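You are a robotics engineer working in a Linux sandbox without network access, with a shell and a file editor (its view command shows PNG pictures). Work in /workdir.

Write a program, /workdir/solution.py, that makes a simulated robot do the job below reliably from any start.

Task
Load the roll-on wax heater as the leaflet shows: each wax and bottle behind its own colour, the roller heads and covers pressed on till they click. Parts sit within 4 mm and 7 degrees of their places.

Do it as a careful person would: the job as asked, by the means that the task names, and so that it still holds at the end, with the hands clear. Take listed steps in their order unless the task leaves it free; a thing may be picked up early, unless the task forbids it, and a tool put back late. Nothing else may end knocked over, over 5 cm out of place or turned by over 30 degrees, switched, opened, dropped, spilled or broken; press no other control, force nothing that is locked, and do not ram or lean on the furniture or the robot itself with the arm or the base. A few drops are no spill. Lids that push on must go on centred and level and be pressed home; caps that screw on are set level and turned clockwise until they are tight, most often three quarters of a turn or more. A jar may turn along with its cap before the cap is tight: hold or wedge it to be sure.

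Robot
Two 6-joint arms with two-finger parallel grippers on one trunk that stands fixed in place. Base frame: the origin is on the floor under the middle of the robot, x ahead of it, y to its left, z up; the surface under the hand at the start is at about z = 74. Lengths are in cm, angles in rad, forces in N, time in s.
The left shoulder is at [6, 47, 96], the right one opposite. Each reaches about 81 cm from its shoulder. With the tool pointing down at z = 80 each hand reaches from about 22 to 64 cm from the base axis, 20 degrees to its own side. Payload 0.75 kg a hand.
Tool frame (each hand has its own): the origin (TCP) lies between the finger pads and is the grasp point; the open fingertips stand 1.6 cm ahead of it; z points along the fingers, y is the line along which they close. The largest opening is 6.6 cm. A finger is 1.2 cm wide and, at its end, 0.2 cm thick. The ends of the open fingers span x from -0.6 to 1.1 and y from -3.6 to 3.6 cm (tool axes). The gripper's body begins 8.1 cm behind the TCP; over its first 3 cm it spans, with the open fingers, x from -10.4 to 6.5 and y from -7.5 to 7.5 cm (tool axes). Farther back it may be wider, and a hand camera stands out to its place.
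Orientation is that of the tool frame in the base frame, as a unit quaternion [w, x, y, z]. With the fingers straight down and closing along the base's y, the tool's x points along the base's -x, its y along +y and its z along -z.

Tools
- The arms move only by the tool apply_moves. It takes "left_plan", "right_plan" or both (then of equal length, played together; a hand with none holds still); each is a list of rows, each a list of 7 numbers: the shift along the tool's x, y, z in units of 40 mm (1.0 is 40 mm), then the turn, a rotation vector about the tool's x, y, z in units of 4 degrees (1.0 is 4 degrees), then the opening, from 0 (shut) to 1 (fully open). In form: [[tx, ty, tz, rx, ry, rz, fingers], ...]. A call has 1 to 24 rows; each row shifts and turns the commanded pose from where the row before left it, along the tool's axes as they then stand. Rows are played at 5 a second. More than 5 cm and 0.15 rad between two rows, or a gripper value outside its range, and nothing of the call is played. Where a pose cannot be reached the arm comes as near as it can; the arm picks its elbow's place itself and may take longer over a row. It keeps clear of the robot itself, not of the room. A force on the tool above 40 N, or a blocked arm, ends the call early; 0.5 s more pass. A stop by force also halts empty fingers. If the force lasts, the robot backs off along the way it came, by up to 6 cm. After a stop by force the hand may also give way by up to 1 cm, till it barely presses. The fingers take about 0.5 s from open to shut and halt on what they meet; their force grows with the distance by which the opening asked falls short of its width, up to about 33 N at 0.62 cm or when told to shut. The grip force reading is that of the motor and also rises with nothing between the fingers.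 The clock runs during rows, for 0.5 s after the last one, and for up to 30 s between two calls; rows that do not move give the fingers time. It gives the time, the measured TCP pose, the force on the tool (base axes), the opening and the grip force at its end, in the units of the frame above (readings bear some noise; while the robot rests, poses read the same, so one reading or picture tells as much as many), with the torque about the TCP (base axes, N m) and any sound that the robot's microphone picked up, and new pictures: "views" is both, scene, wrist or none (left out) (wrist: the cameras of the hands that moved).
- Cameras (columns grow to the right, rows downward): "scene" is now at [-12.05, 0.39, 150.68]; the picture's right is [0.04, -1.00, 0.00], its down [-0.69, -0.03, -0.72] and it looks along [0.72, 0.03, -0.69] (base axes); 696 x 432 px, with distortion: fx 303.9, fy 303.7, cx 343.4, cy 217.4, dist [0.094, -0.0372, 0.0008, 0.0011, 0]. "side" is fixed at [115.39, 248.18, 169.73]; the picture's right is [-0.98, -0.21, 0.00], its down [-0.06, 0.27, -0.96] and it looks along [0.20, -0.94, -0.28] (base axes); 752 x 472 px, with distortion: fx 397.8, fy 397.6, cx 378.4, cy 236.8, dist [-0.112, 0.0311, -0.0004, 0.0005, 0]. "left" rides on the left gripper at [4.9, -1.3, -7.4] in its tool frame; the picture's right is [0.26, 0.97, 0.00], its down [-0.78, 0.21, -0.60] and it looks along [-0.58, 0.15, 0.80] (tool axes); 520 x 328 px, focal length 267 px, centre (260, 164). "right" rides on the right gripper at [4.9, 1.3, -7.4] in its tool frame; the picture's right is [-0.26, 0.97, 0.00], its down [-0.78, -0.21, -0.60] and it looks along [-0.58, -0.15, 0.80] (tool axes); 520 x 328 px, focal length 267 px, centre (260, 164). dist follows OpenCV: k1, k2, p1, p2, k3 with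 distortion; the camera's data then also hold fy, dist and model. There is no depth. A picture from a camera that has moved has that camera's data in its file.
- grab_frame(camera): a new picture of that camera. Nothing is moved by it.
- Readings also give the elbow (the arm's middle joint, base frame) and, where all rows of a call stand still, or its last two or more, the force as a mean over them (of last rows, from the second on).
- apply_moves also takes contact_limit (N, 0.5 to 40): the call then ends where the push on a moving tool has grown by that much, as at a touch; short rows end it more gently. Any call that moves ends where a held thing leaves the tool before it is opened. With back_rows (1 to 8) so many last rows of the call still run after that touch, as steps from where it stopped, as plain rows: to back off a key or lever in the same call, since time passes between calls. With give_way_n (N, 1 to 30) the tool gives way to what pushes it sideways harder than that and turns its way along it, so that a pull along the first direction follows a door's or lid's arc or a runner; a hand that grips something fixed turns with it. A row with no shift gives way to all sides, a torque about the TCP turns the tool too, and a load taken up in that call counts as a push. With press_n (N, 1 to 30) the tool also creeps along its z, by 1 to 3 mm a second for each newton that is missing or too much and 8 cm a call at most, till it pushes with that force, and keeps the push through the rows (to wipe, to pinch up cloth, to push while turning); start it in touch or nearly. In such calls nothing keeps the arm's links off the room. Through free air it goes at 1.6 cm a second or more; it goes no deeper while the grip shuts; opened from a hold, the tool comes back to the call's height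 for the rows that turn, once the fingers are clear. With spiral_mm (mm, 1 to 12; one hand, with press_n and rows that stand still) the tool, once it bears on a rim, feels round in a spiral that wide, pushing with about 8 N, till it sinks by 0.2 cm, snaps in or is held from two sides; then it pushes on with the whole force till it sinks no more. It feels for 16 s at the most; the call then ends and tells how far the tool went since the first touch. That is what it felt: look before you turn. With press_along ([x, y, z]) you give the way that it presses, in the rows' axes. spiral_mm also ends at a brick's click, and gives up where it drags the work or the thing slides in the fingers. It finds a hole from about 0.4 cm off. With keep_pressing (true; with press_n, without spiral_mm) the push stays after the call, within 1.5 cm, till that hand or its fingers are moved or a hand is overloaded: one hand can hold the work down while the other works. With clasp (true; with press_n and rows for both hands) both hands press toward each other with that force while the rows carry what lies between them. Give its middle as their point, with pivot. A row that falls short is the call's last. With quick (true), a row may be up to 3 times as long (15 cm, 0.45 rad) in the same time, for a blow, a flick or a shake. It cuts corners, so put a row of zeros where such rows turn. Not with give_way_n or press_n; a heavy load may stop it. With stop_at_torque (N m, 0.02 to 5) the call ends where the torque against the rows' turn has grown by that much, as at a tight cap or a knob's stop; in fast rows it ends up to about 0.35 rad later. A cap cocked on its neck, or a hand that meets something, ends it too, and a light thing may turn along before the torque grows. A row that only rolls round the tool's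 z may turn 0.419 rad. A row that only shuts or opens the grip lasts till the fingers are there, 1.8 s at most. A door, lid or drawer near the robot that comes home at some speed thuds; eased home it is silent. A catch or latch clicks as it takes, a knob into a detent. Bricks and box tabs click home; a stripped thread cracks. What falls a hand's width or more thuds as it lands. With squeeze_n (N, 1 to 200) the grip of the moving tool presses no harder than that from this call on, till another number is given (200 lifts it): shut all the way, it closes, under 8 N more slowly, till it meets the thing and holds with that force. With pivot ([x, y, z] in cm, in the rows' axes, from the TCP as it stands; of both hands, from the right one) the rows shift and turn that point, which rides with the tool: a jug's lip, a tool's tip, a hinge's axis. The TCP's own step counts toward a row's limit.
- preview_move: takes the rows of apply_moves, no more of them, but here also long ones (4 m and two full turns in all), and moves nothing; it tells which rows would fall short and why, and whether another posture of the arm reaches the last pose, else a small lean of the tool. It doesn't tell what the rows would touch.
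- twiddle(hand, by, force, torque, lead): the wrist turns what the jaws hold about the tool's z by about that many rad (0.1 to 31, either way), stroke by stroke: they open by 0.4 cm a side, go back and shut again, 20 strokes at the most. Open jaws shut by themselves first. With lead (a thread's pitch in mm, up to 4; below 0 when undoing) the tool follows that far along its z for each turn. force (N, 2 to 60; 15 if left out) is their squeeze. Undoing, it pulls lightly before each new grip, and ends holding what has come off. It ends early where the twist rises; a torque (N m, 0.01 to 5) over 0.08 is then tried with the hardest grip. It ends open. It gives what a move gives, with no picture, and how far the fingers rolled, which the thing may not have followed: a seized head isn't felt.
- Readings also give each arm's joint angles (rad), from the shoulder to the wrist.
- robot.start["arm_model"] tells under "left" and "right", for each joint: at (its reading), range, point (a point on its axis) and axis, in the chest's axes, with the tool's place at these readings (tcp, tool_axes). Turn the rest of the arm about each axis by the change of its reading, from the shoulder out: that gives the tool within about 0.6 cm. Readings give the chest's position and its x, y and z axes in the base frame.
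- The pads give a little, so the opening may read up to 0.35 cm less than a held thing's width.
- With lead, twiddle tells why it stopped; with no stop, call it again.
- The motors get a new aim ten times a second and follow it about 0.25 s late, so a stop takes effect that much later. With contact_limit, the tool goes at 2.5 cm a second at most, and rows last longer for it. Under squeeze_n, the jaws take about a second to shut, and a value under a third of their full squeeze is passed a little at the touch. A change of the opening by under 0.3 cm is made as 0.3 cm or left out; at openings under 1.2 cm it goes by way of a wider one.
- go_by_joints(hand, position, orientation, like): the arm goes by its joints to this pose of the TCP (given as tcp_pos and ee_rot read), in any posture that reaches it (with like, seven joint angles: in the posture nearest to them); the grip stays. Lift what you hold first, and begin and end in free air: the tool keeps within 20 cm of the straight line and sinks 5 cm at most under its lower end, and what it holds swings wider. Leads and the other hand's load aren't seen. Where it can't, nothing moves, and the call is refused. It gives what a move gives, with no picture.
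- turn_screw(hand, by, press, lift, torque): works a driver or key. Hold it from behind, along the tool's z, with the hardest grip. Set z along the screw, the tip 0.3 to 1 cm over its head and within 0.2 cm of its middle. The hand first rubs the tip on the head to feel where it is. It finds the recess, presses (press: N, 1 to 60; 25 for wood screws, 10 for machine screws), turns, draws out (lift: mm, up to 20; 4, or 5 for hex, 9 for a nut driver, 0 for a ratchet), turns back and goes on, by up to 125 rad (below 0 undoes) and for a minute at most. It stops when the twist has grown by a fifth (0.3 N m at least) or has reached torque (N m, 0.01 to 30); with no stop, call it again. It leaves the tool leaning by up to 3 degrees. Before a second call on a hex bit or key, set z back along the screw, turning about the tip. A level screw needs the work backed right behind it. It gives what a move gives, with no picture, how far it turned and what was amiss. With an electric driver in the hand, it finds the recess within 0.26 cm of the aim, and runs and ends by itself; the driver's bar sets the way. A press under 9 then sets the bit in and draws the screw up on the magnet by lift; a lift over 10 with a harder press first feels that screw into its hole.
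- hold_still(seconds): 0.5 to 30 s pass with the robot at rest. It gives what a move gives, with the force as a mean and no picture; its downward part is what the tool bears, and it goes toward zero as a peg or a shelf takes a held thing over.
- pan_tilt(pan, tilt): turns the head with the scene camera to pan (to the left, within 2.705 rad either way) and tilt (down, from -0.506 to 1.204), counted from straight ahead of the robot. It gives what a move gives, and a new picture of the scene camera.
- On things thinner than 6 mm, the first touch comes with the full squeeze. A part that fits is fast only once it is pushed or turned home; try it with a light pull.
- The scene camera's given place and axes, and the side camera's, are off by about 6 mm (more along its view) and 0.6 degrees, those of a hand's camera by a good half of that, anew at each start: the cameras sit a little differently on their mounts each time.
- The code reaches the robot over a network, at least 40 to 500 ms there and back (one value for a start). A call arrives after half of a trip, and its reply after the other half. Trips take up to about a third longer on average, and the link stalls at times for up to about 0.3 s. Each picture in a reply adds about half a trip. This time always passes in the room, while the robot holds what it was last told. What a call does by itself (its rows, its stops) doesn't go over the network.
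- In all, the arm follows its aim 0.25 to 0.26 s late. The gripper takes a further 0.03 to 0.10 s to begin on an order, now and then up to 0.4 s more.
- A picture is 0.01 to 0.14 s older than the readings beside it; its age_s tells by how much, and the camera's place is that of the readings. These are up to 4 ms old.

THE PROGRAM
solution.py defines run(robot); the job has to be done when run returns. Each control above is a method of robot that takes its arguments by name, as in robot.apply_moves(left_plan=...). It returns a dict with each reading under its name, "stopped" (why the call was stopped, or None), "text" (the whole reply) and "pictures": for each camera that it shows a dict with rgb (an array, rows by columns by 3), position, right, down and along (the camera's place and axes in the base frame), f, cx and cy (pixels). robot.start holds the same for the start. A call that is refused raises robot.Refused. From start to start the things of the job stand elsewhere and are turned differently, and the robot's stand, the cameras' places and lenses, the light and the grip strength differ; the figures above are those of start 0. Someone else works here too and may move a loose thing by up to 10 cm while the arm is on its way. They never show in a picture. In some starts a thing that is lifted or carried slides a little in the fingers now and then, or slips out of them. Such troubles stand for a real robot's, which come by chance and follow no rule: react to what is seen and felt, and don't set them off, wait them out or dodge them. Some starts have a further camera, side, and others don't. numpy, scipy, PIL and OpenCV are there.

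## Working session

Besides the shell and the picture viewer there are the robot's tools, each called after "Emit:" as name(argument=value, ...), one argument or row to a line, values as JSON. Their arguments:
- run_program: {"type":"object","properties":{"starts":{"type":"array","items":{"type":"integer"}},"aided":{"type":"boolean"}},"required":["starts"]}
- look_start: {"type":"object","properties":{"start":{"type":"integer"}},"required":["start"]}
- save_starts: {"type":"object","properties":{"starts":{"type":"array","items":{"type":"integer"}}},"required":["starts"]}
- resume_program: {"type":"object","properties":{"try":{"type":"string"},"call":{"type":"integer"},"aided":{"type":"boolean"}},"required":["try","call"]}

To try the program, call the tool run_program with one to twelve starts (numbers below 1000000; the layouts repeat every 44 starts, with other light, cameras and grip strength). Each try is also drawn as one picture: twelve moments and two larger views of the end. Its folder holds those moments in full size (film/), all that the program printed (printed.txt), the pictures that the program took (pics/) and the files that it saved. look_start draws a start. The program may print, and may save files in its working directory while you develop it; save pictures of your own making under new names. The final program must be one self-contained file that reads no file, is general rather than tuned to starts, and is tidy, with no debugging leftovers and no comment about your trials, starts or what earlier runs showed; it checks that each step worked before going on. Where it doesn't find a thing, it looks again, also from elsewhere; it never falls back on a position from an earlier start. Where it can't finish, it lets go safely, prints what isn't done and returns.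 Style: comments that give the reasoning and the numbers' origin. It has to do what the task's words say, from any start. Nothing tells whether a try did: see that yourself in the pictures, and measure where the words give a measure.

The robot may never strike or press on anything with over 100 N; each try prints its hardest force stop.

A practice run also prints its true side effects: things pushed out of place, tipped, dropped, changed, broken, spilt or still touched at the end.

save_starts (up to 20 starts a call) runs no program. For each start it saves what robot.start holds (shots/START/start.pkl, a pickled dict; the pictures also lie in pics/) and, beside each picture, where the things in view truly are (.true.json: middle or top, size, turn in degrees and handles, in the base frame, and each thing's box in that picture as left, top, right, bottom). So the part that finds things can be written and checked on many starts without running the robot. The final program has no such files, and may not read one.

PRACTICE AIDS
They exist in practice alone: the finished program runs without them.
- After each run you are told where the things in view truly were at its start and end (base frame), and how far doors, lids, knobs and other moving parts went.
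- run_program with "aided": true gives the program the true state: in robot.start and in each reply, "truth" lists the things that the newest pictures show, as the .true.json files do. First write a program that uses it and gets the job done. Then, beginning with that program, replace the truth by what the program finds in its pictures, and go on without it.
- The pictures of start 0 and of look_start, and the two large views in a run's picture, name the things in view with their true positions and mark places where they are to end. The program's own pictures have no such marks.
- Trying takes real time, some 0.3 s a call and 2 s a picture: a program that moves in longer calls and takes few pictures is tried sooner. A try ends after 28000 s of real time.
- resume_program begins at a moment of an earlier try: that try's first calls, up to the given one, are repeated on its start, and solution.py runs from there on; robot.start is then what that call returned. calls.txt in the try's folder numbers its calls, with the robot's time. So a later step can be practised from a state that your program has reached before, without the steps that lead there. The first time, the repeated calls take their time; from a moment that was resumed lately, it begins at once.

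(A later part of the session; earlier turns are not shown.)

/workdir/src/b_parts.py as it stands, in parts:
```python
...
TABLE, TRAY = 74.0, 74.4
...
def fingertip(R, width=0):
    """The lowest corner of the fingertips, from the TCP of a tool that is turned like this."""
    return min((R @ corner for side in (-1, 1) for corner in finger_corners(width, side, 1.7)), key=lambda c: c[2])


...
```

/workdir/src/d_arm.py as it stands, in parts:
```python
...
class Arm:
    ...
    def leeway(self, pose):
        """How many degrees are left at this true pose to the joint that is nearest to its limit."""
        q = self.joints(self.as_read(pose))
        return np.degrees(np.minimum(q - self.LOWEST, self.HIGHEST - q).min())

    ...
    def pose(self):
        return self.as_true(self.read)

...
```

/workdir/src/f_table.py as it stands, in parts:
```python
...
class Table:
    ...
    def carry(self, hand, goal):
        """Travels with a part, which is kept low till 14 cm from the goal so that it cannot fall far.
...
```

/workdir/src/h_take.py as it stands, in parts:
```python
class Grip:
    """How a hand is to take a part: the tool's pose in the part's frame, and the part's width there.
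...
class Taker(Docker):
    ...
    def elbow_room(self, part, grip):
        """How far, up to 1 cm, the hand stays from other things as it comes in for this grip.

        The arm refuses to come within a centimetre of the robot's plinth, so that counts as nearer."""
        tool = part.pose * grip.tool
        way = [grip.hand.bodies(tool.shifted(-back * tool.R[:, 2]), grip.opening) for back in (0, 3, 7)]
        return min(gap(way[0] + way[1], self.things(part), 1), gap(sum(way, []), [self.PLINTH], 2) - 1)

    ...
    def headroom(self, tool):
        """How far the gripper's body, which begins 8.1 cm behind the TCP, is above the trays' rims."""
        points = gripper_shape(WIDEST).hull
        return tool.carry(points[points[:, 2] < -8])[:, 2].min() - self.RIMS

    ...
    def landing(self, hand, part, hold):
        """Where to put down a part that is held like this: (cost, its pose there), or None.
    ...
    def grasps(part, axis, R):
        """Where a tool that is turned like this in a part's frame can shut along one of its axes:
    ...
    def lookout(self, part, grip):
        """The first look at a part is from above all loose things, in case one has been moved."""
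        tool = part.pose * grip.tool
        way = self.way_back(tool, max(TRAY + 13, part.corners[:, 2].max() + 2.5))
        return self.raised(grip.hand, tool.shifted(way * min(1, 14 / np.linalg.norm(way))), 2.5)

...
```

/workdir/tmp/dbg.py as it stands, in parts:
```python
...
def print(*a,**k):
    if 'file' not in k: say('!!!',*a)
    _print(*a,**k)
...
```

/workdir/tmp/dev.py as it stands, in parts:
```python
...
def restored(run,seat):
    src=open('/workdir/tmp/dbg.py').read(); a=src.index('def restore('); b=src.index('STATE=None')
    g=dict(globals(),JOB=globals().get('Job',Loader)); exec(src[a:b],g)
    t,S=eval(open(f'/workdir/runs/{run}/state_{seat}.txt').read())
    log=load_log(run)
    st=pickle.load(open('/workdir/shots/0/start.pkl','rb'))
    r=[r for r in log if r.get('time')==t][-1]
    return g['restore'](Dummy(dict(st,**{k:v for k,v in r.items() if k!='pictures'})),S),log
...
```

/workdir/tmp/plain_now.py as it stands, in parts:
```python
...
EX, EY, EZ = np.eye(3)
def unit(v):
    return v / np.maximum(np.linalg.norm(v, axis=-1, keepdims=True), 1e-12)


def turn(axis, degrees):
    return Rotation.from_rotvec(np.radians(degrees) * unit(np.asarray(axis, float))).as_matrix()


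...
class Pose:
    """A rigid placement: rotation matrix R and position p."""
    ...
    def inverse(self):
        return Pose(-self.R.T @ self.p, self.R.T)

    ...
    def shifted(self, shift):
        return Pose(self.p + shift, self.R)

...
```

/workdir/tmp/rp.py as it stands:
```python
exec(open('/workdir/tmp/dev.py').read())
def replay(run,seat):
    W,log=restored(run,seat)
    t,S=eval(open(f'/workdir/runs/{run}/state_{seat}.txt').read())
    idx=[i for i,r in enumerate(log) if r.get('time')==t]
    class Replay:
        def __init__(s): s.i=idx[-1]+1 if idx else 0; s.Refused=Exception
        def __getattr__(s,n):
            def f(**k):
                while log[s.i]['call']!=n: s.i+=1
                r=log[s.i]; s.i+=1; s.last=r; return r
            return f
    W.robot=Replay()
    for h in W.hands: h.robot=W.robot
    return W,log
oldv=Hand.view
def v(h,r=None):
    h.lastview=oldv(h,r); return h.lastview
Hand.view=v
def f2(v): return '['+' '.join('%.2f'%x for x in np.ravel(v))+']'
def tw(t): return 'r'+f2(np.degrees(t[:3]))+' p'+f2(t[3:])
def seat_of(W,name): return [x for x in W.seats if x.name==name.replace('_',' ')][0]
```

```bash
cd /workdir; cat tmp/dev.py; grep -n "cover\|inspect\|seize\|set down" runs/035_start3007/debug.txt | cut -c1-230 | head -60
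```

```text
import pickle,json,sys,time,glob
for f in ('a_geom','b_shapes','b_parts','c_view','c_seek','d_arm','e_eye','f_table','g_survey','h_dock','h_take','i_load','j_job','spy'): exec(open(f'/workdir/{"tmp" if f=="spy" else "src"}/{f}.py').read())
def tool(r,h):
    q=r[h+'_ee_rot']; return Pose(r[h+'_tcp_pos'],Rotation.from_quat([*q[1:],q[0]]).as_matrix())
def draw(view,bodies,sc=3,crop=None,flip=True,text='',gamma=.8,screens=()):
    im=cv2.resize((255*(view.rgb[:,:,::-1]/255.)**gamma).astype('u1'),None,fx=sc,fy=sc,interpolation=cv2.INTER_CUBIC)
    for b in bodies:
        t=Trace(view,b,[*bodies,*screens])
        if not len(t): continue
        t.search(3); w=t.misfit(.7)[2]
        for p,a,k in zip(t.pixels,t.along,w):
            p=(p+.5)*sc-.5
            cv2.line(im,tuple(((p-a*2)*8).astype(int)),tuple(((p+a*2)*8).astype(int)),(0,255,255) if k>.5 else (0,0,255),1,cv2.LINE_AA,3)
    if flip: im=im[::-1,::-1]
    if crop: x,y,w,h=[int(c*sc) for c in crop]; im=im[y:y+h,x:x+w]
    im=np.ascontiguousarray(im); cv2.putText(im,text,(5,20),0,.6,(0,255,255),1)
    return im
def mont(ims,nc,name='/workdir/tmp/a.png'):
    H=max(i.shape[0] for i in ims);W=max(i.shape[1] for i in ims)
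    ims=[cv2.copyMakeBorder(i,0,H-i.shape[0],0,W-i.shape[1],0) for i in ims]
    while len(ims)%nc: ims.append(ims[0]*0)
    cv2.imwrite(name,np.vstack([np.hstack(ims[i:i+nc]) for i in range(0,len(ims),nc)]))
def truth_of(s):
    T={}
    for f in glob.glob(f'/workdir/shots/{s}/pics/*.true.json'):
        for t in json.load(open(f))['things']: T[(t['name'],tuple(t['centre']))]=t
    return list(T.values())
class Dummy:
    def __init__(s,start): s.start=start
def sweep_views(s,run='008'):
    st=pickle.load(open(f'/workdir/shots/{s}/start.pkl','rb')); rob=Dummy(st)
    H={n:Hand(rob,n) for n in ('left','right')}
    for n,h in H.items(): h.calibrate(st['pictures'][n])
    V=[];T={}
    for r in pickle.load(open(f'/workdir/runs/{run}_start{s}/log.pkl','rb')):
        for n in r.get('pictures',{}):
            H[n].note(r); V.append(H[n].view(r))
            for t in r.get('truth',[]): T[(t['name'],tuple(np.round(t['centre'][:2],0)))]=t
    return H,V,list(T.values())
def true_bodies(T):
    B=[]
    for t in T:
        if shape_of(t['name']):
            b=Body(shape_of(t['name']),standing(*t['centre'][:2],t['foot_top_z'][0],t['yaw'])); b.name=t['name']; B.append(b)
    return B
def restored(run,seat):
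    src=open('/workdir/tmp/dbg.py').read(); a=src.index('def restore('); b=src.index('STATE=None')
    g=dict(globals(),JOB=globals().get('Job',Loader)); exec(src[a:b],g)
    t,S=eval(open(f'/workdir/runs/{run}/state_{seat}.txt').read())
    log=load_log(run)
    st=pickle.load(open('/workdir/shots/0/start.pkl','rb'))
    r=[r for r in log if r.get('time')==t][-1]
    return g['restore'](Dummy(dict(st,**{k:v for k,v in r.items() if k!='pictures'})),S),log
def load_log(run):
    f=open(f'/workdir/runs/{run}/log.pkl','rb'); L=[]
    while True:
        try: x=pickle.load(f)
        except Exception: return L
        if isinstance(x,list): return x
        L.append(x)
6:  #40 seize plan left [45.96 42.25 78.67] lean 0 tool tilt 10 w 3.8/5.6 true [45.9, 41.7, 78.7] tilt 0 yaw -90.0
27:  #68 seize plan left [52.88 42.01 78.79] lean 0 tool tilt 12 w 3.8/5.6 true [52.8, 42.1, 78.7] tilt 0 yaw -87.0
48:  #97 seize plan left [59.76 42.74 78.69] lean 0 tool tilt 18 w 3.8/5.6 true [59.7, 42.6, 78.7] tilt 0 yaw -84.0
69:  #125 seize plan right [51.13 -34.35 79.73] lean 0 tool tilt 0 w 2.4/4.2 true [51.1, -34.0, 79.7] tilt 0 yaw -93.0
95:  #158 seize plan right [58.08 -34.07 79.79] lean 0 tool tilt 25 w 2.4/4.2 true [58.0, -34.0, 79.7] tilt 0 yaw -85.0
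126:  #196 seize plan right [65.26 -34.10 79.82] lean 0 tool tilt 12 w 2.4/4.2 true [64.9, -34.0, 79.7] tilt 0 yaw -89.0
154:  #232 seize plan right [43.80 -22.79 75.71] lean 0 tool tilt 0 w 2.4/4.2 true [44.2, -23.3, 75.8] tilt 0 yaw -95.0
174:  #258 seize plan right [51.09 -23.56 75.80] lean 0 tool tilt 0 w 2.4/4.2 true [51.1, -23.3, 75.8] tilt 0 yaw -89.0
195:  #285 seize plan right [58.06 -23.48 75.90] lean 0 tool tilt 18 w 2.4/4.2 true [58.0, -23.3, 75.8] tilt 0 yaw -83.0
216:#313 SEAT aloe cover t 781.5 cpu 112
217:  #313 seize plan left [39.52 30.35 77.24] lean 0 tool tilt 19 w 3.8/5.6 true [39.7, 30.6, 77.4] tilt 0 yaw -82.0
245:#359 SEAT rose cover t 894.3 cpu 130
246:  #359 seize plan left [47.22 31.20 77.17] lean 0 tool tilt 12 w 3.8/5.6 true [46.6, 31.0, 77.4] tilt 0 yaw -87.0
253:!!! rose cover: the left arm: stopped in row 7 (left hand): the held thing left the tool
254:  #372-374 inspect [70.35 18.29 77.40] lean 90 sc 0.47 -> None true [53.5, 31.5, 77.4] tilt 0 yaw -92.0
255:  #376-378 inspect [35.74 5.38 76.04] lean 90 sc 0.57 -> [35.58 5.53 77.54] lean 90 sup 0.82 true [35.3, 4.8, 77.6] tilt 90 yaw 37.0
256:  #378 seize plan left [53.32 31.64 77.10] lean 0 tool tilt 0 w 3.8/5.6 true [53.5, 31.5, 77.4] tilt 0 yaw -92.0
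280:#416 SEAT honey cover t 1084.7 cpu 177
281:  #416 seize plan_move left [35.58 5.53 77.54] lean 90 tool tilt 24 w 5.8/6.6 true [35.3, 4.8, 77.6] tilt 90 yaw 37.0
290:  #428 set down [42.00 16.73 75.90] lean 90
291:  #429-431 inspect [42.00 16.07 76.12] lean 90 sc 0.66 -> [41.74 15.84 75.60] lean 90 sup 0.81 true [41.7, 15.9, 75.9] tilt 90 yaw 87.0
292:  #431 seize plan_move left [41.74 15.84 75.60] lean 90 tool tilt 54 w 5.8/6.6 true [41.7, 15.9, 75.9] tilt 90 yaw 87.0
294:!!! honey cover: a part is no longer where it was
295:  #433-435 inspect [41.91 16.27 76.11] lean 90 sc 0.68 -> [41.76 15.90 75.54] lean 90 sup 0.82 true [41.7, 15.9, 75.9] tilt 90 yaw 87.0
296:  #435 seize plan_move left [41.76 15.90 75.54] lean 90 tool tilt 36 w 5.8/6.6 true [41.7, 15.9, 75.9] tilt 90 yaw 87.0
305:  #448 set down [42.00 16.73 77.20] lean 90
306:  #450-452 inspect [40.77 17.59 77.11] lean 0 sc 0.65 -> [40.36 17.02 77.01] lean 89 sup 0.80 true [40.2, 16.8, 77.2] tilt 90 yaw -1.0
307:  #452 seize plan_move left [40.36 17.02 77.01] lean 89 tool tilt 42 w 3.8/5.6 true [40.2, 16.8, 77.2] tilt 90 yaw -1.0
318:  #466 set down [42.00 16.73 76.92] lean 0
319:  #467-469 inspect [40.34 17.33 77.37] lean 90 sc 0.70 -> [40.53 17.16 76.96] lean 0 sup 0.79 true [40.1, 16.6, 76.9] tilt 180 yaw 88.0
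320:  #469 seize plan left [40.53 17.16 76.96] lean 0 tool tilt 0 w 3.8/5.6 true [40.1, 16.6, 76.9] tilt 180 yaw 88.0
342:!!! honey cover: the cover is upside down
346:!!! honey cover: there is no place to put the part down
348:!!! honey cover: there is no place to put the part down
350:!!! honey cover: there is no place to put the part down
352:!!! honey cover: there is no place to put the part down
354:!!! honey cover: there is no place to put the part down
384:#555 SEAT honey cover t 1753.2 cpu 483
385:!!! honey cover: the cover cannot be brought to its seat in this grip
386:!!! honey cover: there is no place to put the part down
388:!!! honey cover: the hands do not see the dock
390:!!! honey cover: the hands do not see the dock
392:!!! honey cover: the hands do not see the dock
394:!!! honey cover: the hands do not see the dock
396:!!! honey cover: the right hand has no free way
```

View /workdir/runs/035_start3100/film.png

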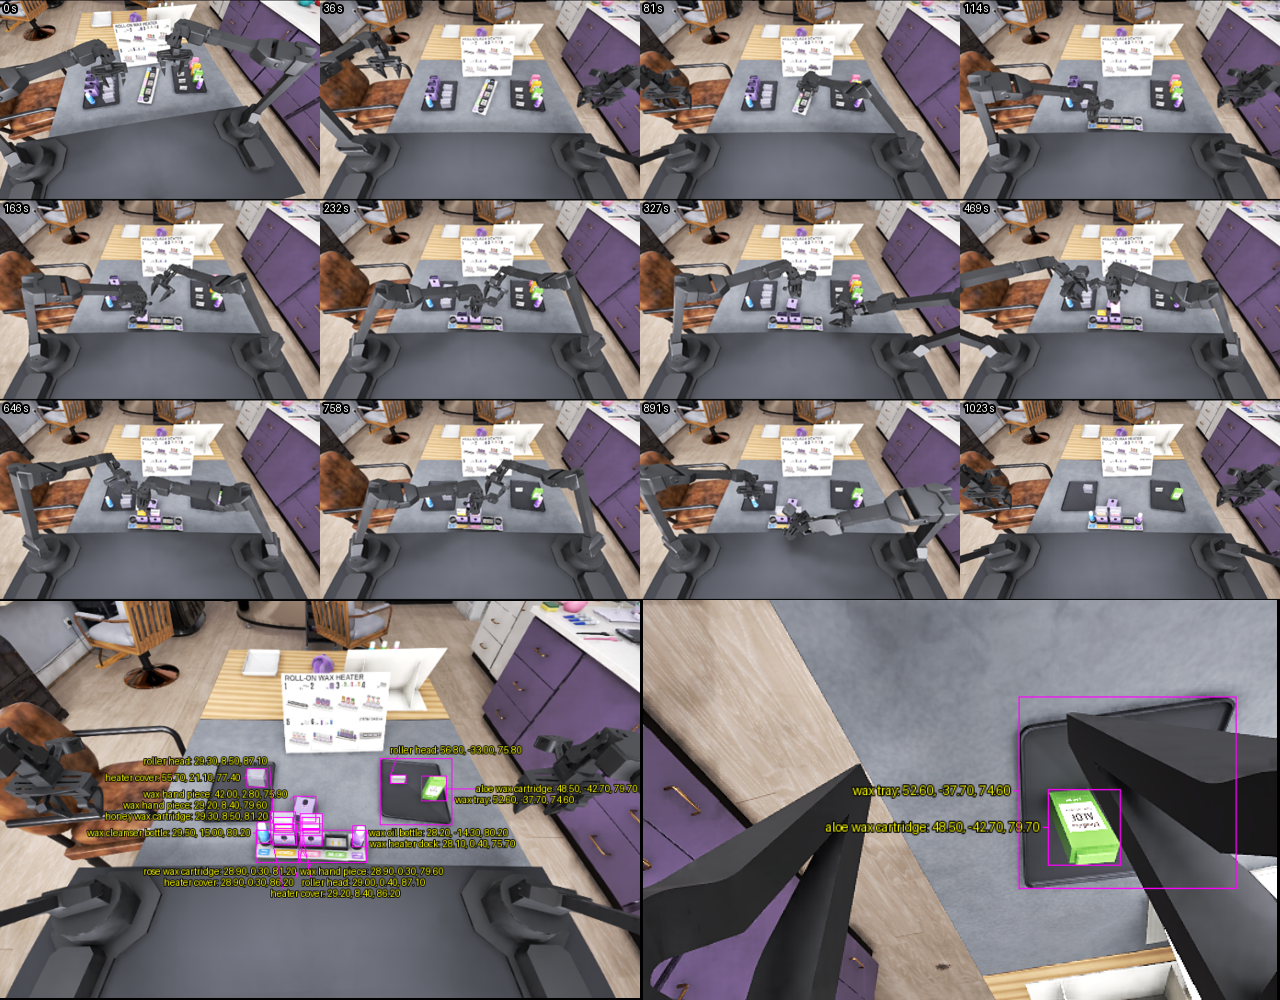

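```bash
cd /workdir; cat > tmp/t80.py <<'E'
exec(open('/workdir/tmp/rp.py').read())
W,log=restored('035_start3100','honey_cartridge')
for b in W.loose: print(b.shape.size,f2(b.middle),'lean %.0f'%b.pose.lean, f2(b.pose.R[:,2]))
part=[b for b in W.loose if b.pose.lean>45][0]
shape=part.shape
print(W.aisle)
for axis,sign,tilt in itertools.product(range(2),(1,-1),range(-60,61,12)):
    closing = sign * part.pose.R[:, axis]
    if abs(closing[2])>.5: continue
    ahead = turn(closing, tilt) @ unit(closing * closing[2] - EZ)
    R = np.c_[np.cross(closing, ahead), closing, ahead]
    for cost, width, point in W.grasps(part, axis, part.pose.R.T @ R):
        tool = Pose(part.pose.carry(point), R)
        tool = tool.shifted(max(TABLE + 0.5 - (tool.p + fingertip(R, width + 1))[2], 0) * EZ)
        for hand in W.hands:
            grip = Grip(hand, part.pose.inverse() * tool, width, .9)
            lw=[hand.leeway(tool.shifted(-b*ahead)) for b in (0,5)]
            l=W.landing(hand,part,grip.hold) if min(lw)>4 else None
            print(axis,sign,tilt,hand.name,f2(ahead),'cost %.0f'%cost,f2(lw),'head %.1f'%W.headroom(tool),'room %.2f'%W.elbow_room(part,grip),'look %.0f'%hand.leeway(W.lookout(part,grip)), l and (round(l[0]),f2(l[1].p),round(l[1].lean)))
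E
python3 tmp/t80.py
```

```text
[ 5.   2.4 10.6] [48.87 -42.47 79.68] lean 0 [-0.00 0.00 1.00]
[6.4  3.8  5.85] [55.57 20.43 77.14] lean 0 [-0.00 -0.00 1.00]
[6.4  3.8  5.85] [48.83 21.09 77.27] lean 0 [0.00 0.00 1.00]
[6.4  3.8  5.85] [41.86 20.59 77.17] lean 0 [0.01 0.00 1.00]
[5.  2.4 2.8] [43.05 -31.20 75.81] lean 0 [0.00 -0.00 1.00]
[3.2  3.2  9.45] [41.67 31.86 79.10] lean 0 [0.00 0.00 1.00]
[3.2  3.2  9.45] [41.72 -42.11 79.12] lean 0 [0.00 0.00 1.00]
[5.  2.4 2.8] [49.91 -32.04 75.81] lean 0 [0.00 -0.00 1.00]
[ 5.   2.4 10.6] [55.42 -43.64 79.71] lean 0 [-0.00 0.00 1.00]
[ 5.   2.4 10.6] [62.27 -44.46 79.71] lean 0 [0.00 0.00 1.00]
[5.  2.4 2.8] [56.68 -32.89 75.81] lean 0 [0.00 0.00 1.00]
[6.4 3.8 8.5] [42.08 2.93 75.61] lean 90 [0.99 -0.17 0.00]
-5.4752092687537415
0 1 0 left [0.00 0.01 -1.00] cost 40 [-25.00 -25.00] head 10.6 room 1.00 look 6 None
0 1 0 right [0.00 0.01 -1.00] cost 40 [-25.00 -25.00] head 10.6 room 1.00 look 5 None
0 1 12 left [-0.20 0.05 -0.98] cost 32 [-25.00 -25.00] head 8.2 room 1.00 look 4 None
0 1 12 right [-0.20 0.05 -0.98] cost 32 [-25.00 -25.00] head 8.2 room 1.00 look 6 None
0 1 24 left [-0.40 0.08 -0.91] cost 24 [-25.00 -25.00] head 5.5 room 1.00 look 4 None
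0 1 24 right [-0.40 0.08 -0.91] cost 24 [-25.00 -25.00] head 5.5 room 1.00 look 6 None
0 1 36 left [-0.58 0.11 -0.81] cost 24 [-25.00 -25.00] head 2.5 room 1.00 look 4 None
0 1 36 right [-0.58 0.11 -0.81] cost 24 [-25.00 -25.00] head 2.5 room 1.00 look 5 None
0 1 48 left [-0.73 0.13 -0.67] cost 24 [-25.00 -25.00] head -0.6 room 1.00 look -25 None
0 1 48 right [-0.73 0.13 -0.67] cost 24 [-25.00 -25.00] head -0.6 room 1.00 look -16 None
0 1 60 left [-0.85 0.15 -0.50] cost 24 [-25.00 -25.00] head -3.5 room 1.00 look -25 None
0 1 60 right [-0.85 0.15 -0.50] cost 24 [-25.00 -25.00] head -3.5 room 1.00 look -25 None
0 -1 -60 left [-0.85 0.15 -0.50] cost 24 [-25.00 -25.00] head 0.5 room 1.00 look -25 None
0 -1 -60 right [-0.85 0.15 -0.50] cost 24 [-25.00 -25.00] head 0.5 room 1.00 look -25 None
0 -1 -48 left [-0.73 0.13 -0.67] cost 24 [-25.00 -25.00] head 2.9 room 1.00 look -25 None
0 -1 -48 right [-0.73 0.13 -0.67] cost 24 [-25.00 -25.00] head 2.9 room 1.00 look -1 None
0 -1 -36 left [-0.58 0.11 -0.81] cost 24 [-25.00 -25.00] head 5.2 room 1.00 look 3 None
0 -1 -36 right [-0.58 0.11 -0.81] cost 24 [-25.00 -25.00] head 5.2 room 1.00 look 6 None
0 -1 -24 left [-0.40 0.08 -0.91] cost 24 [-25.00 -25.00] head 7.3 room 1.00 look 4 None
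0 -1 -24 right [-0.40 0.08 -0.91] cost 24 [-25.00 -25.00] head 7.3 room 1.00 look 4 None
0 -1 -12 left [-0.20 0.05 -0.98] cost 32 [-25.00 -25.00] head 9.2 room 1.00 look 4 None
0 -1 -12 right [-0.20 0.05 -0.98] cost 32 [-25.00 -25.00] head 9.2 room 1.00 look 4 None
0 -1 0 left [0.00 0.01 -1.00] cost 40 [-16.31 -25.00] head 10.6 room 1.00 look 6 None
0 -1 0 right [0.00 0.01 -1.00] cost 40 [-25.00 -25.00] head 10.6 room 1.00 look 5 None
```

```bash
cd /workdir; cat tmp/t51.py; tail -30 tmp/t51_after.txt; grep -l "left the tool\|left the fingers" runs/*/debug.txt | wc -l; for f in $(grep -l "left the tool\|left the fingers" runs/0{19,2,3}*/debug.txt); do if ! grep -q DROP $f; then echo $f $(grep -m2 "!!!.*left the" $f | cut -c1-90); fi; done
```

```text
src=open('/workdir/tmp/dry.py').read(); exec(src[:src.index("if __name__")])
half=int(sys.argv[1]); rng=np.random.default_rng(half)
for n in range(int(sys.argv[2])):
    s=rng.integers(40); W=world(s,n); W.find_dock(); W.move_load(W.home)
    k=[0,3,6,9,12][n%5]; seat=W.seats[k]; shape=seat.kind.shape
    for x in W.seats[:k]:
        x.part=Body(x.kind.shape,W.place_of(x)); c=[b for b in W.loose if b.shape is x.kind.shape]
        if c: W.loose.remove(c[0])
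    part=[b for b in W.loose if b.shape is shape][0]; side=np.sign(part.pose.p[1])
    ri=rng.integers(1,len(shape.rests))
    while True:
        place=np.array([rng.uniform(25,60),side*rng.uniform(0,45),TABLE]); part.pose=shape.resting(turn(EZ,rng.uniform(0,360))@shape.rests[ri],place)
        if gap([part],W.things(part)+[W.PLINTH],1)>=1: break
    out=f'{seat.kind.name} rest {ri} at {f2(place[:2])} gap {gap([part],W.things(part)):.1f}:'
    for step in range(5):
        t0=time.time()
        if W.plan(seat,part): out+=' OK'; break
        g=W.plan_move(part); t1=time.time()-t0
        if not g: out+=' NO PLAN'; break
        t=part.pose*g.tool; W.robot.thick=g.width-.1
        try:
            h=g.hand; W.seize(part,g,partial(W.plan_move,part)); W.set_down(h); part.astray=False
        except Trouble as e:
            import traceback; out+=f' [{e} @{[f.name for f in traceback.extract_tb(e.__traceback__)][1:]}]'; break
        out+=f' | {h.name[0]} w{g.width} tilt {180-t.lean:.0f}>{180-(part.pose*h.hold.inverse()).lean:.0f} lean {part.pose.lean:.0f} y{part.middle[1]:.0f} {t1:.0f}s'
        if part.pose.lean<30: part.pose=standing(*part.middle[:2],TABLE,part.pose.yaw)
    print(out,flush=True)
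hand piece rest 2 at [58.27 6.49] gap 5.0: | l w3.8 tilt 24>24 lean 90 y4 1s | r w3.8 tilt 42>48 lean 0 y-9 3s OK
cartridge rest 1 at [44.24 -1.24] gap 5.0: | l w5.0 tilt 36>54 lean 0 y4 2s OK
roller head rest 2 at [36.54 -35.48] gap 5.0: | r w2.4 tilt 60>30 lean 0 y-9 4s OK
cover rest 1 at [34.18 33.77] gap 5.0: | l w5.85 tilt 54>36 lean 90 y29 5s | l w3.8 tilt 18>18 lean 90 y4 6s | l w3.8 tilt 36>48 lean 0 y4 5s OK
bottle rest 1 at [59.33 43.27] gap 5.0: | l w3.2 tilt 18>12 lean 90 y7 1s | l w3.2 tilt 36>54 lean 0 y7 4s OK
hand piece rest 1 at [43.06 5.21] gap 5.0: | l w6.1 tilt 18>66 lean 0 y-6 1s OK
cartridge rest 1 at [46.46 -41.28] gap 1.1: | r w5.0 tilt 36>54 lean 0 y-9 2s OK
roller head rest 3 at [41.08 -2.81] gap 5.0: | r w5.0 tilt 30>38 lean 111 y4 4s | l w5.0 tilt 54>29 lean 28 y29 4s OK
cover rest 2 at [45.75 11.70] gap 5.0: | l w3.8 tilt 6>6 lean 90 y4 6s | l w3.8 tilt 36>54 lean 0 y4 5s OK
bottle rest 1 at [42.83 22.99] gap 5.0: | l w3.2 tilt 36>54 lean 0 y27 2s OK
hand piece rest 1 at [31.71 36.11] gap 5.0: | l w6.1 tilt 24>66 lean 0 y12 0s OK
cartridge rest 1 at [41.52 -12.33] gap 5.0: | r w5.0 tilt 36>54 lean 0 y-19 4s OK
roller head rest 2 at [32.53 -28.77] gap 5.0: | r w2.4 tilt 60>30 lean 0 y-9 4s OK
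cover rest 2 at [39.80 26.53] gap 5.0: | l w3.8 tilt 12>12 lean 90 y4 9s | l w3.8 tilt 42>48 lean 0 y17 5s OK
bottle rest 1 at [57.17 37.21] gap 5.0: | l w3.2 tilt 36>54 lean 0 y7 3s OK
hand piece rest 1 at [54.09 2.82] gap 5.0: | r w6.1 tilt 24>66 lean 0 y0 0s OK
cartridge rest 1 at [47.12 -36.46] gap 5.0: | r w5.0 tilt 18>72 lean 0 y-29 1s OK
roller head rest 3 at [31.87 -44.83] gap 5.0: | r w2.4 tilt 36>54 lean 90 y4 4s | l w2.4 tilt 60>30 lean 0 y4 5s OK
cover rest 1 at [49.43 5.79] gap 5.0: | l w5.85 tilt 18>18 lean 90 y4 1s | l w5.85 tilt 18>18 lean 90 y4 3s | l w5.85 tilt 18>18 lean 90 y4 3s | l w5.85 tilt 18>18 lean 90 y4 3s | l w5.85 tilt 18>18 lean 90 y4 3s
bottle rest 1 at [39.73 29.92] gap 5.0: | l w3.2 tilt 36>54 lean 0 y17 4s OK
hand piece rest 2 at [45.89 41.30] gap 1.0: | l w3.8 tilt 24>30 lean 90 y-2 3s | r w3.8 tilt 42>48 lean 0 y-15 4s OK
cartridge rest 2 at [35.33 -34.59] gap 5.0: | r w2.4 tilt 24>24 lean 90 y1 1s | l w2.4 tilt 42>48 lean 0 y27 3s OK
roller head rest 1 at [58.77 -18.07] gap 4.8: | r w5.0 tilt 18>18 lean 111 y-39 1s | r w5.0 tilt 36>47 lean 28 y-13 3s OK
cover rest 2 at [29.36 33.01] gap 5.0: | l w3.8 tilt 42>48 lean 0 y12 4s OK
bottle rest 1 at [33.12 37.86] gap 5.0: | l w3.2 tilt 36>54 lean 0 y13 3s OK
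hand piece rest 3 at [32.04 44.47] gap 3.3: | l w3.8 tilt 36>54 lean 90 y4 5s | r w3.8 tilt 42>48 lean 0 y-9 4s OK
cartridge rest 2 at [42.63 -0.75] gap 4.4: | l w2.4 tilt 6>84 lean 0 y29 3s OK
roller head rest 2 at [34.99 -33.67] gap 5.0: | r w2.4 tilt 24>6 lean 90 y-29 2s | r w2.4 tilt 60>30 lean 0 y-29 2s OK
cover rest 2 at [56.68 0.76] gap 5.0: | l w3.8 tilt 42>48 lean 0 y22 1s OK
bottle rest 1 at [59.97 11.80] gap 5.0: NO PLAN
19
runs/028_start21/debug.txt !!! the left arm: stopped in row 18 (left hand): the held thing left the tool
runs/028_start24/debug.txt !!! the right arm: stopped in row 9 (right hand): the held thing left the tool
runs/028_start25/debug.txt !!! rose cover: the left arm: stopped in row 8 (left hand): the held thing left the tool
runs/029_start20/debug.txt !!! aloe cartridge: the right arm: stopped in row 5 (right hand): the held thing left the
runs/029_start26/debug.txt !!! aloe cartridge: the right arm: stopped in row 5 (right hand): the held thing left the
runs/033_start1003/debug.txt !!! the right arm: stopped in row 5 (right hand): the held thing left the tool
runs/033_start2010/debug.txt !!! aloe cartridge: the part has left the fingers (opening 1.4 cm)
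runs/033_start38/debug.txt !!! honey cartridge: the right arm: stopped in row 4 (right hand): the held thing left the
runs/035_start3007/debug.txt !!! rose cover: the left arm: stopped in row 7 (left hand): the held thing left the tool
runs/035_start3100/debug.txt !!! aloe hand piece: the left arm: stopped in row 6 (left hand): the held thing left the t
runs/035_start3201/debug.txt !!! aloe hand piece: the part has left the fingers (opening 3.1 cm)
```

```bash
cd /workdir; grep -n "SEAT rose cartridge" runs/035_start82/debug.txt runs/035_start3201/debug.txt; awk '/SEAT rose cartridge/{f=1} f{print; n++} n>48{exit}' runs/035_start82/debug.txt | cut -c1-210; cat tmp/t62.py; head -30 tmp/t76.py
```

```text
runs/035_start82/debug.txt:142:#217 SEAT rose cartridge t 598.4 cpu 91
runs/035_start82/debug.txt:369:#735 SEAT rose cartridge t 2262.8 cpu 428
runs/035_start3201/debug.txt:169:#275 SEAT rose cartridge t 770.6 cpu 119
runs/035_start3201/debug.txt:373:#770 SEAT rose cartridge t 2414.3 cpu 414
#217 SEAT rose cartridge t 598.4 cpu 91
  #217 seize plan right [70.38 -29.42 79.99] lean 0 tool tilt 27 w 2.4/4.2 true [69.9, -29.0, 79.7] tilt 0 yaw -89.0
  #218 confirm True r[-0.00 0.00 -1.96] p[-0.45 -0.23 0.02] err [-0.01 0.00 -0.12] [-0.06 5.67 -5.60]
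  #219 confirm True r[0.00 0.00 -0.50] p[-0.03 -0.07 0.02] err [0.00 -0.00 -0.13] [0.16 5.72 -5.68]
      #223 r miss r[-0.21 0.66 0.32] p[-0.31 -0.01 -1.01] F [1.40 -0.50 -2.70] w 2.34 
      #225 r miss r[0.24 0.42 0.22] p[-0.20 0.13 0.14] F [-1.80 -3.50 -1.10] w 2.34 
      #226 r miss r[-0.10 -0.01 0.39] p[-0.38 0.04 -0.02] F [0.20 0.50 0.10] w 2.34 
   #229 v2 mid [-0.14 1.71 18.64] foot [-0.27 1.91 13.35] yaw -0.4 lean 2.6 sup 0.82/180 true mid [-0.14 1.71 18.60] yaw -1 tilt 3 | chg r[1.53 -2.06 -0.78] p[1.46 0.35 1.01]
      #230 r miss r[0.12 -0.07 -0.06] p[-0.07 -0.17 0.16] F [-0.20 0.10 0.70] w 2.34 
      #231 r miss r[-0.13 -0.31 0.18] p[-0.02 -0.04 -0.08] F [-0.40 0.10 0.00] w 2.34 
      #232 r miss r[-0.29 -0.30 -0.06] p[-0.05 0.05 -0.03] F [0.60 -0.10 0.30] w 2.34 
      #233 r miss r[-0.04 -0.22 -0.07] p[-0.06 0.14 -0.17] F [-1.60 -2.00 -1.90] w 2.34 
      #234 r miss r[0.13 -0.09 0.42] p[-0.10 0.04 0.06] F [0.20 0.00 0.80] w 2.34 
   #235 v1 mid [0.01 0.80 15.84] foot [-0.01 0.79 10.54] yaw 0.3 lean 0.3 sup 0.79/85 true mid [-0.08 0.70 15.90] yaw 0 tilt 0 | chg r[0.10 0.22 -0.16] p[0.05 0.01 0.13]
      #236 r miss r[-0.02 0.04 0.04] p[-0.01 -0.04 0.18] F [0.20 0.20 7.50] w 2.34 
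      #237 r miss r[0.94 -0.47 -0.16] p[0.04 0.12 1.20] F [-0.30 -2.00 18.00] w 2.34 
      #238 r miss r[0.45 -0.46 -0.15] p[0.02 0.10 0.48] F [1.30 2.40 18.80] w 2.34 
      #239 r miss r[0.45 -0.46 -0.15] p[0.04 0.02 0.29] F [1.10 2.00 19.40] w 2.34 
      #240 r miss r[0.45 -0.45 -0.31] p[0.02 0.01 0.32] F [0.50 1.10 19.30] w 2.34 
      #241 r miss r[0.45 -0.45 -0.31] p[0.02 0.00 0.39] F [1.30 1.90 19.20] w 2.34 
      #242 r miss r[0.20 -0.52 -0.31] p[0.05 0.00 0.28] F [0.60 2.50 18.60] w 2.34 
      #243 r miss r[0.20 -0.52 -0.31] p[0.09 0.00 0.39] F [1.60 1.90 18.80] w 2.34 
      #244 r miss r[0.12 -0.43 -0.46] p[0.10 0.01 0.44] F [0.60 1.90 18.90] w 2.34 
      #245 r miss r[0.12 -0.44 -0.30] p[0.14 0.01 0.55] F [-0.90 0.00 23.30] w 2.34 
      #246 r miss r[0.12 -0.44 -0.30] p[0.14 0.01 0.55] F [-1.50 -0.50 28.90] w 2.34 
      #247 r miss r[-0.03 -0.11 -0.29] p[0.07 -0.01 0.11] F [-1.30 0.50 -3.60] w 2.34 
      #248 r miss r[-0.27 -0.02 -0.28] p[0.01 -0.04 0.25] F [0.00 -1.80 -2.50] w 4.21 
   #252 v2 mid [0.06 0.79 7.79] foot [0.12 0.84 2.49] yaw 0.6 lean 0.9 sup 0.75/80 true mid [0.02 0.70 7.90] yaw 0 tilt 1 | chg r[-0.67 -0.50 1.02] p[-0.09 -0.02 -0.07]
   #263 v2 mid [0.07 0.79 7.79] foot [0.14 0.85 2.49] yaw 0.6 lean 1.0 sup 0.76/80 true mid [0.02 0.70 7.90] yaw 0 tilt 1 | chg r[-0.01 -0.09 -0.07] p[0.01 -0.01 0.58]
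   #274 v2 mid [0.08 0.76 7.78] foot [0.15 0.81 2.48] yaw 0.5 lean 0.9 sup 0.76/80 true mid [0.02 0.70 7.90] yaw 0 tilt 1 | chg r[-0.09 0.16 -0.08] p[-0.04 -0.02 0.56]
   #285 v2 mid [0.07 0.74 7.80] foot [0.14 0.80 2.50] yaw 0.5 lean 1.0 sup 0.76/80 true mid [0.02 0.70 7.90] yaw 0 tilt 1 | chg r[0.06 -0.17 0.04] p[-0.01 0.02 0.59]
!!! rose cartridge: the cartridge does not sit as it should
  #285 seize plan left [28.42 -0.05 81.80] lean 1 tool tilt 1 w 2.4/4.2 true [27.9, -0.4, 81.9] tilt 1 yaw -88.0
  #287 confirm True r[0.01 0.02 0.07] p[0.50 0.01 0.02] err [-0.01 0.00 -0.10] [-4.48 -4.08 -0.24]
  #288 confirm True r[0.00 -0.02 0.29] p[-0.59 -0.04 -0.03] err [0.00 0.00 0.20] [0.42 -4.29 -0.99]
  #289 confirm True r[-0.00 -0.00 0.30] p[0.15 0.06 0.01] err [0.00 0.00 -0.06] [1.16 -3.76 -0.93]
      #292 l miss r[2.02 0.93 -0.18] p[0.06 0.08 -1.94] F [0.00 -0.70 -4.90] w 2.34 
      #293 l miss r[-0.67 -0.57 0.44] p[0.03 0.09 1.10] F [0.90 0.10 -3.80] w 2.34 
   #297 v2 mid [-0.68 1.95 18.35] foot [-0.33 1.98 13.07] yaw -3.9 lean 3.8 sup 0.37/187 true mid [0.32 0.69 19.40] yaw -1 tilt 4 | chg r[-3.02 0.12 -4.57] p[1.06 0.47 -0.40]
!!! rose cartridge: the held part is not to be seen
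      #298 l miss r[-3.07 -1.97 0.04] p[-0.21 -0.03 -0.42] F [-0.80 -0.10 -0.70] w 2.34 
#300 dock [26.82 0.49 74.00] -88.2 [([27.2, -0.4, 75.7], -88.0)]
      #303 l miss r[1.08 0.49 0.03] p[-0.08 0.24 -0.50] F [-2.50 3.20 -3.50] w 2.34 
      #304 l miss r[0.47 0.02 0.17] p[0.11 0.12 0.30] F [1.00 -1.60 0.00] w 2.34 
   #307 v2 mid [1.11 0.09 18.02] foot [1.06 0.37 12.73] yaw 3.8 lean 3.0 sup 0.34/197 true mid [0.09 -0.20 17.90] yaw -1 tilt 2 | chg r[0.02 -2.99 3.37] p[-0.52 -1.19 0.05]
!!! rose cartridge: the held part is not to be seen
      #308 l miss r[-0.09 0.44 -0.09] p[-0.18 0.01 -0.05] F [0.70 0.30 -2.30] w 2.34 
#310 dock [26.83 0.48 74.00] -88.2 [([27.2, -0.4, 75.7], -88.0)]
      #313 l miss r[0.31 1.08 0.19] p[-0.14 0.09 -0.67] F [-2.90 1.40 -3.90] w 2.34 
exec(open('/workdir/tmp/rp.py').read())
run=sys.argv[1]; log=load_log(run)
for i in range(int(sys.argv[2]),int(sys.argv[3])):
    r=log[i]
    if 'time' not in r: continue
    h='left' if 'left_plan' in r['args'] else 'right'
    p=tool(r,h); t=[ (x['centre'],x['yaw'],x['tilt']) for x in r.get('truth') or [] if sys.argv[4] in x['name'] and np.linalg.norm(np.array(x['centre'])-p.p)<15]
    print(i+1,h,f2(p.p),'z',f2(p.R[:,2]),'y',f2(p.R[:,1]),'F',r[h+'_force'],r[h+'_opening'],(r['stopped'] or '')[:70],list(r['pictures']),t)
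import re,glob,collections,numpy as np
rows=collections.defaultdict(list)
for f in sorted(glob.glob('/workdir/runs/0[23]*/debug.txt')):
    seat=None;sz=None
    for l in open(f):
        m=re.search(r'SEAT (\w+) (.*) t ',l)
        if m: seat=m[2]
        m=re.search(r'seize plan (\w+) \[(\S+) (\S+) (\S+)\] lean \d+ tool tilt (\d+)',l)
        if m: sz=(float(m[2]),int(m[5]))
        m=re.search(r' v[23] mid.*sup ([\d.]+).*chg r\[(.*)\] p\[(.*)\]',l)
        if m and sz:
            if float(m[1])>.5: rows[seat].append((*sz,float(m[3].split()[2]),f.split('/')[3]))
            sz=None
for s,R in rows.items():
    print(s)
    for lo,hi in ((0,3),(3,9),(9,15),(15,20),(20,24),(24,50)):
        z=[r[2] for r in R if lo<=r[1]<hi]
        if z: print('  tilt',lo,hi,'n',len(z),'z mean %.2f sd %.2f min %.2f max %.2f'%(np.mean(z),np.std(z),min(z),max(z)))
print(sorted([r for r in rows['cartridge'] if r[1]>=9],key=lambda r:r[1]))
```

```bash
cd /workdir; awk '/SEAT rose cartridge/{f=1} f{print; n++} n>60{exit}' runs/035_start3201/debug.txt | cut -c1-210
```

```text
#275 SEAT rose cartridge t 770.6 cpu 119
  #275 seize plan right [68.98 -32.50 79.74] lean 0 tool tilt 22 w 2.4/4.2 true [68.7, -32.1, 79.7] tilt 0 yaw -75.0
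  #277 confirm True r[0.00 0.00 1.43] p[-0.19 0.31 0.02] err [-0.00 -0.00 -0.11] [-0.26 1.10 -1.79]
  #278 confirm True r[-0.00 0.00 -0.07] p[0.00 0.01 0.02] err [-0.00 0.01 -0.11] [-0.15 0.97 -1.77]
      #282 r miss r[-0.28 1.55 0.17] p[-0.40 0.00 -0.92] F [-0.20 0.80 -4.10] w 2.33 
      #284 r miss r[0.11 -0.00 -0.04] p[-0.06 -0.04 0.32] F [-2.60 -3.20 -1.60] w 2.33 
      #285 r miss r[0.32 -0.38 -0.02] p[-0.29 -0.14 0.81] F [2.40 2.70 0.40] w 2.33 
   #288 v2 mid [0.31 0.86 19.59] foot [0.26 0.81 14.29] yaw 3.2 lean 0.8 sup 0.83/171 true mid [0.32 0.89 19.70] yaw 3 tilt 1 | chg r[0.11 0.92 2.92] p[0.24 -0.21 1.11]
      #289 r miss r[-0.12 -0.61 -0.16] p[0.04 -0.07 0.14] F [-0.30 -0.40 -0.60] w 2.33 
      #290 r miss r[-0.12 -0.12 0.16] p[-0.12 -0.04 0.12] F [1.00 1.60 0.10] w 2.33 
      #291 r miss r[0.05 -0.13 0.16] p[-0.13 -0.05 0.15] F [-0.30 0.20 -1.20] w 2.33 
      #292 r miss r[-0.11 0.04 0.16] p[-0.12 0.03 -0.06] F [0.00 -0.70 -0.80] w 2.33 
      #293 r miss r[0.13 -0.05 0.00] p[0.04 0.03 0.12] F [-0.70 -1.10 0.00] w 2.33 
   #294 v1 mid [-0.11 0.80 15.75] foot [-0.11 0.77 10.45] yaw 0.5 lean 0.3 sup 0.84/87 true mid [-0.19 0.80 15.80] yaw 0 tilt 0 | chg r[-0.28 0.36 0.33] p[-0.07 0.05 -0.03]
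      #295 r miss r[-0.05 0.02 -0.12] p[-0.01 -0.02 0.11] F [1.90 1.10 5.00] w 2.33 
      #296 r miss r[1.00 -0.41 -0.02] p[0.02 0.25 1.39] F [-1.00 -0.80 16.00] w 2.33 
      #297 r miss r[0.75 -0.32 -0.03] p[0.00 0.19 0.35] F [2.20 3.50 18.20] w 2.33 
      #298 r miss r[0.35 -0.23 -0.11] p[-0.03 0.14 0.05] F [1.30 2.60 16.50] w 2.33 
      #299 r miss r[0.27 -0.15 -0.11] p[-0.05 0.12 0.36] F [0.60 2.20 19.20] w 2.33 
      #300 r miss r[0.11 -0.15 -0.11] p[-0.02 0.05 0.28] F [1.50 2.00 18.60] w 2.33 
      #301 r miss r[-0.05 0.02 -0.20] p[0.02 -0.00 0.21] F [0.00 1.60 19.40] w 2.33 
      #302 r miss r[-0.05 0.02 -0.20] p[-0.01 -0.05 0.02] F [1.20 2.40 17.40] w 2.33 
      #303 r miss r[0.03 0.10 -0.11] p[0.00 -0.09 0.27] F [-0.80 -1.00 27.10] w 2.33 
      #304 r miss r[0.27 0.01 -0.11] p[0.00 -0.09 0.26] F [0.70 0.50 33.80] w 2.33 
      #305 r miss r[-0.13 0.10 -0.12] p[-0.07 -0.16 0.04] F [0.40 0.40 -4.00] w 2.33 
      #306 r miss r[-0.05 0.02 -0.12] p[0.00 -0.15 0.10] F [0.80 1.50 -0.70] w 4.22 
   #310 v2 mid [0.03 0.68 7.61] foot [0.11 0.71 2.31] yaw -0.2 lean 0.9 sup 0.76/79 true mid [0.01 0.70 7.70] yaw 0 tilt 1 | chg r[-0.76 -0.45 -0.19] p[-0.03 0.05 0.09]
   #320 v2 mid [0.02 0.68 7.61] foot [0.09 0.72 2.31] yaw -0.1 lean 0.9 sup 0.76/79 true mid [0.01 0.70 7.70] yaw 0 tilt 1 | chg r[0.03 -0.13 0.07] p[0.01 0.02 0.40]
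   #331 v2 mid [0.04 0.67 7.60] foot [0.11 0.73 2.30] yaw -0.2 lean 1.0 sup 0.74/79 true mid [0.11 0.70 7.70] yaw 0 tilt 1 | chg r[-0.01 -0.20 -0.01] p[0.01 -0.02 0.40]
   #341 v2 mid [0.03 0.69 7.62] foot [0.11 0.79 2.32] yaw -0.2 lean 1.3 sup 0.73/79 true mid [0.11 0.70 7.70] yaw 0 tilt 1 | chg r[0.03 -0.41 -0.03] p[0.06 0.01 0.41]
!!! rose cartridge: the cartridge does not sit as it should
  #341 seize plan right [28.61 -0.39 81.62] lean 1 tool tilt 1 w 2.4/4.2 true [28.3, -0.5, 81.7] tilt 1 yaw -89.0
  #344 confirm True r[-0.00 0.00 -2.95] p[-0.27 -0.01 -0.01] err [0.00 -0.01 0.07] [0.44 -0.46 0.48]
  #345 confirm True r[-0.00 0.00 -0.12] p[0.04 -0.04 -0.02] err [0.00 -0.00 0.13] [1.44 -0.96 0.49]
      #348 r miss r[-1.20 0.76 0.24] p[0.01 -0.22 -0.67] F [-0.40 0.60 -4.90] w 2.33 
      #349 r miss r[-1.08 0.45 -0.20] p[0.00 -0.15 -0.68] F [3.50 7.30 -0.40] w 2.33 
   #353 v2 mid [0.10 0.97 17.02] foot [-0.24 0.95 11.73] yaw 2.3 lean 3.7 sup 0.35/181 true mid [0.12 1.10 17.20] yaw 3 tilt 3 | chg r[4.60 -0.02 2.27] p[0.28 0.60 0.04]
!!! rose cartridge: the held part is not to be seen
      #354 r miss r[-0.25 0.40 -0.33] p[-0.08 -0.20 -0.22] F [-2.50 -6.10 -4.20] w 2.33 
      #356 r miss r[1.23 -0.58 0.16] p[-0.16 -0.13 -0.01] F [-0.40 0.90 -2.10] w 2.33 
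#357 dock [26.58 0.98 74.00] -89.3 [([27.6, -0.4, 75.7], -89.0)]
      #360 r miss r[0.10 0.00 -0.12] p[-0.34 -0.19 -0.03] F [-1.50 -3.40 -3.40] w 2.33 
      #361 r miss r[-0.16 -0.12 -0.12] p[-0.37 -0.19 -0.12] F [-0.10 2.20 -0.20] w 2.33 
   #364 v2 mid [-0.15 0.53 17.32] foot [-0.53 0.44 12.03] yaw 3.7 lean 4.2 sup 0.34/185 true mid [-0.09 0.60 17.30] yaw 4 tilt 3 | chg r[4.46 1.01 2.88] p[-0.01 0.64 -0.18]
!!! rose cartridge: the held part is not to be seen
      #365 r miss r[-0.98 0.14 -0.24] p[-0.08 -0.34 -0.47] F [1.20 2.90 -3.80] w 2.33 
      #367 r miss r[0.88 -0.24 0.16] p[-0.05 -0.23 0.17] F [-1.00 0.60 -2.60] w 2.33 
#368 dock [26.58 0.98 74.00] -89.3 [([27.6, -0.4, 75.7], -89.0)]
      #371 r miss r[0.42 -0.01 -0.07] p[-0.09 -0.29 0.19] F [-3.50 -2.30 -3.60] w 2.33 
      #372 r miss r[-0.11 0.34 0.00] p[-0.05 -0.00 0.15] F [-4.50 -4.20 -2.50] w 2.33 
      #373 r miss r[0.23 -0.11 -0.34] p[-0.08 -0.06 0.22] F [0.90 0.40 -0.40] w 2.33 
  #374 TROUBLE the right arm: stopped in row 4 (right hand): the force on the tool changed by as much as was asked 
      #375 r miss r[-0.34 0.00 0.00] p[-0.16 0.02 0.03] F [-2.30 -2.40 -0.30] w 6.6 
  #376 set down [42.00 -9.55 79.30] lean 0
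  #377-379 inspect [42.92 -9.85 79.55] lean 0 sc 0.62 -> None true [42.4, -10.0, 80.3] tilt 1 yaw -175.0
  #384-386 inspect [41.34 -7.84 76.69] lean 90 sc 0.62 -> None true [42.4, -10.0, 80.3] tilt 1 yaw -175.0
  #388-390 inspect [43.54 -14.31 76.71] lean 90 sc 0.57 -> None true [42.4, -10.0, 80.3] tilt 1 yaw -175.0
  #442-444 inspect [42.73 -9.60 79.52] lean 1 sc 0.54 -> None true [42.4, -10.0, 80.3] tilt 1 yaw -175.0
  #484-486 inspect [43.05 -9.64 79.52] lean 1 sc 0.55 -> None true [42.4, -10.0, 80.3] tilt 1 yaw -175.0
  #487-489 inspect [41.57 -7.55 76.68] lean 90 sc 0.58 -> None true [42.4, -10.0, 80.3] tilt 1 yaw -175.0
  #534-536 inspect [43.21 -9.35 79.51] lean 1 sc 0.75 -> None true [42.4, -10.0, 80.3] tilt 1 yaw -175.0
```

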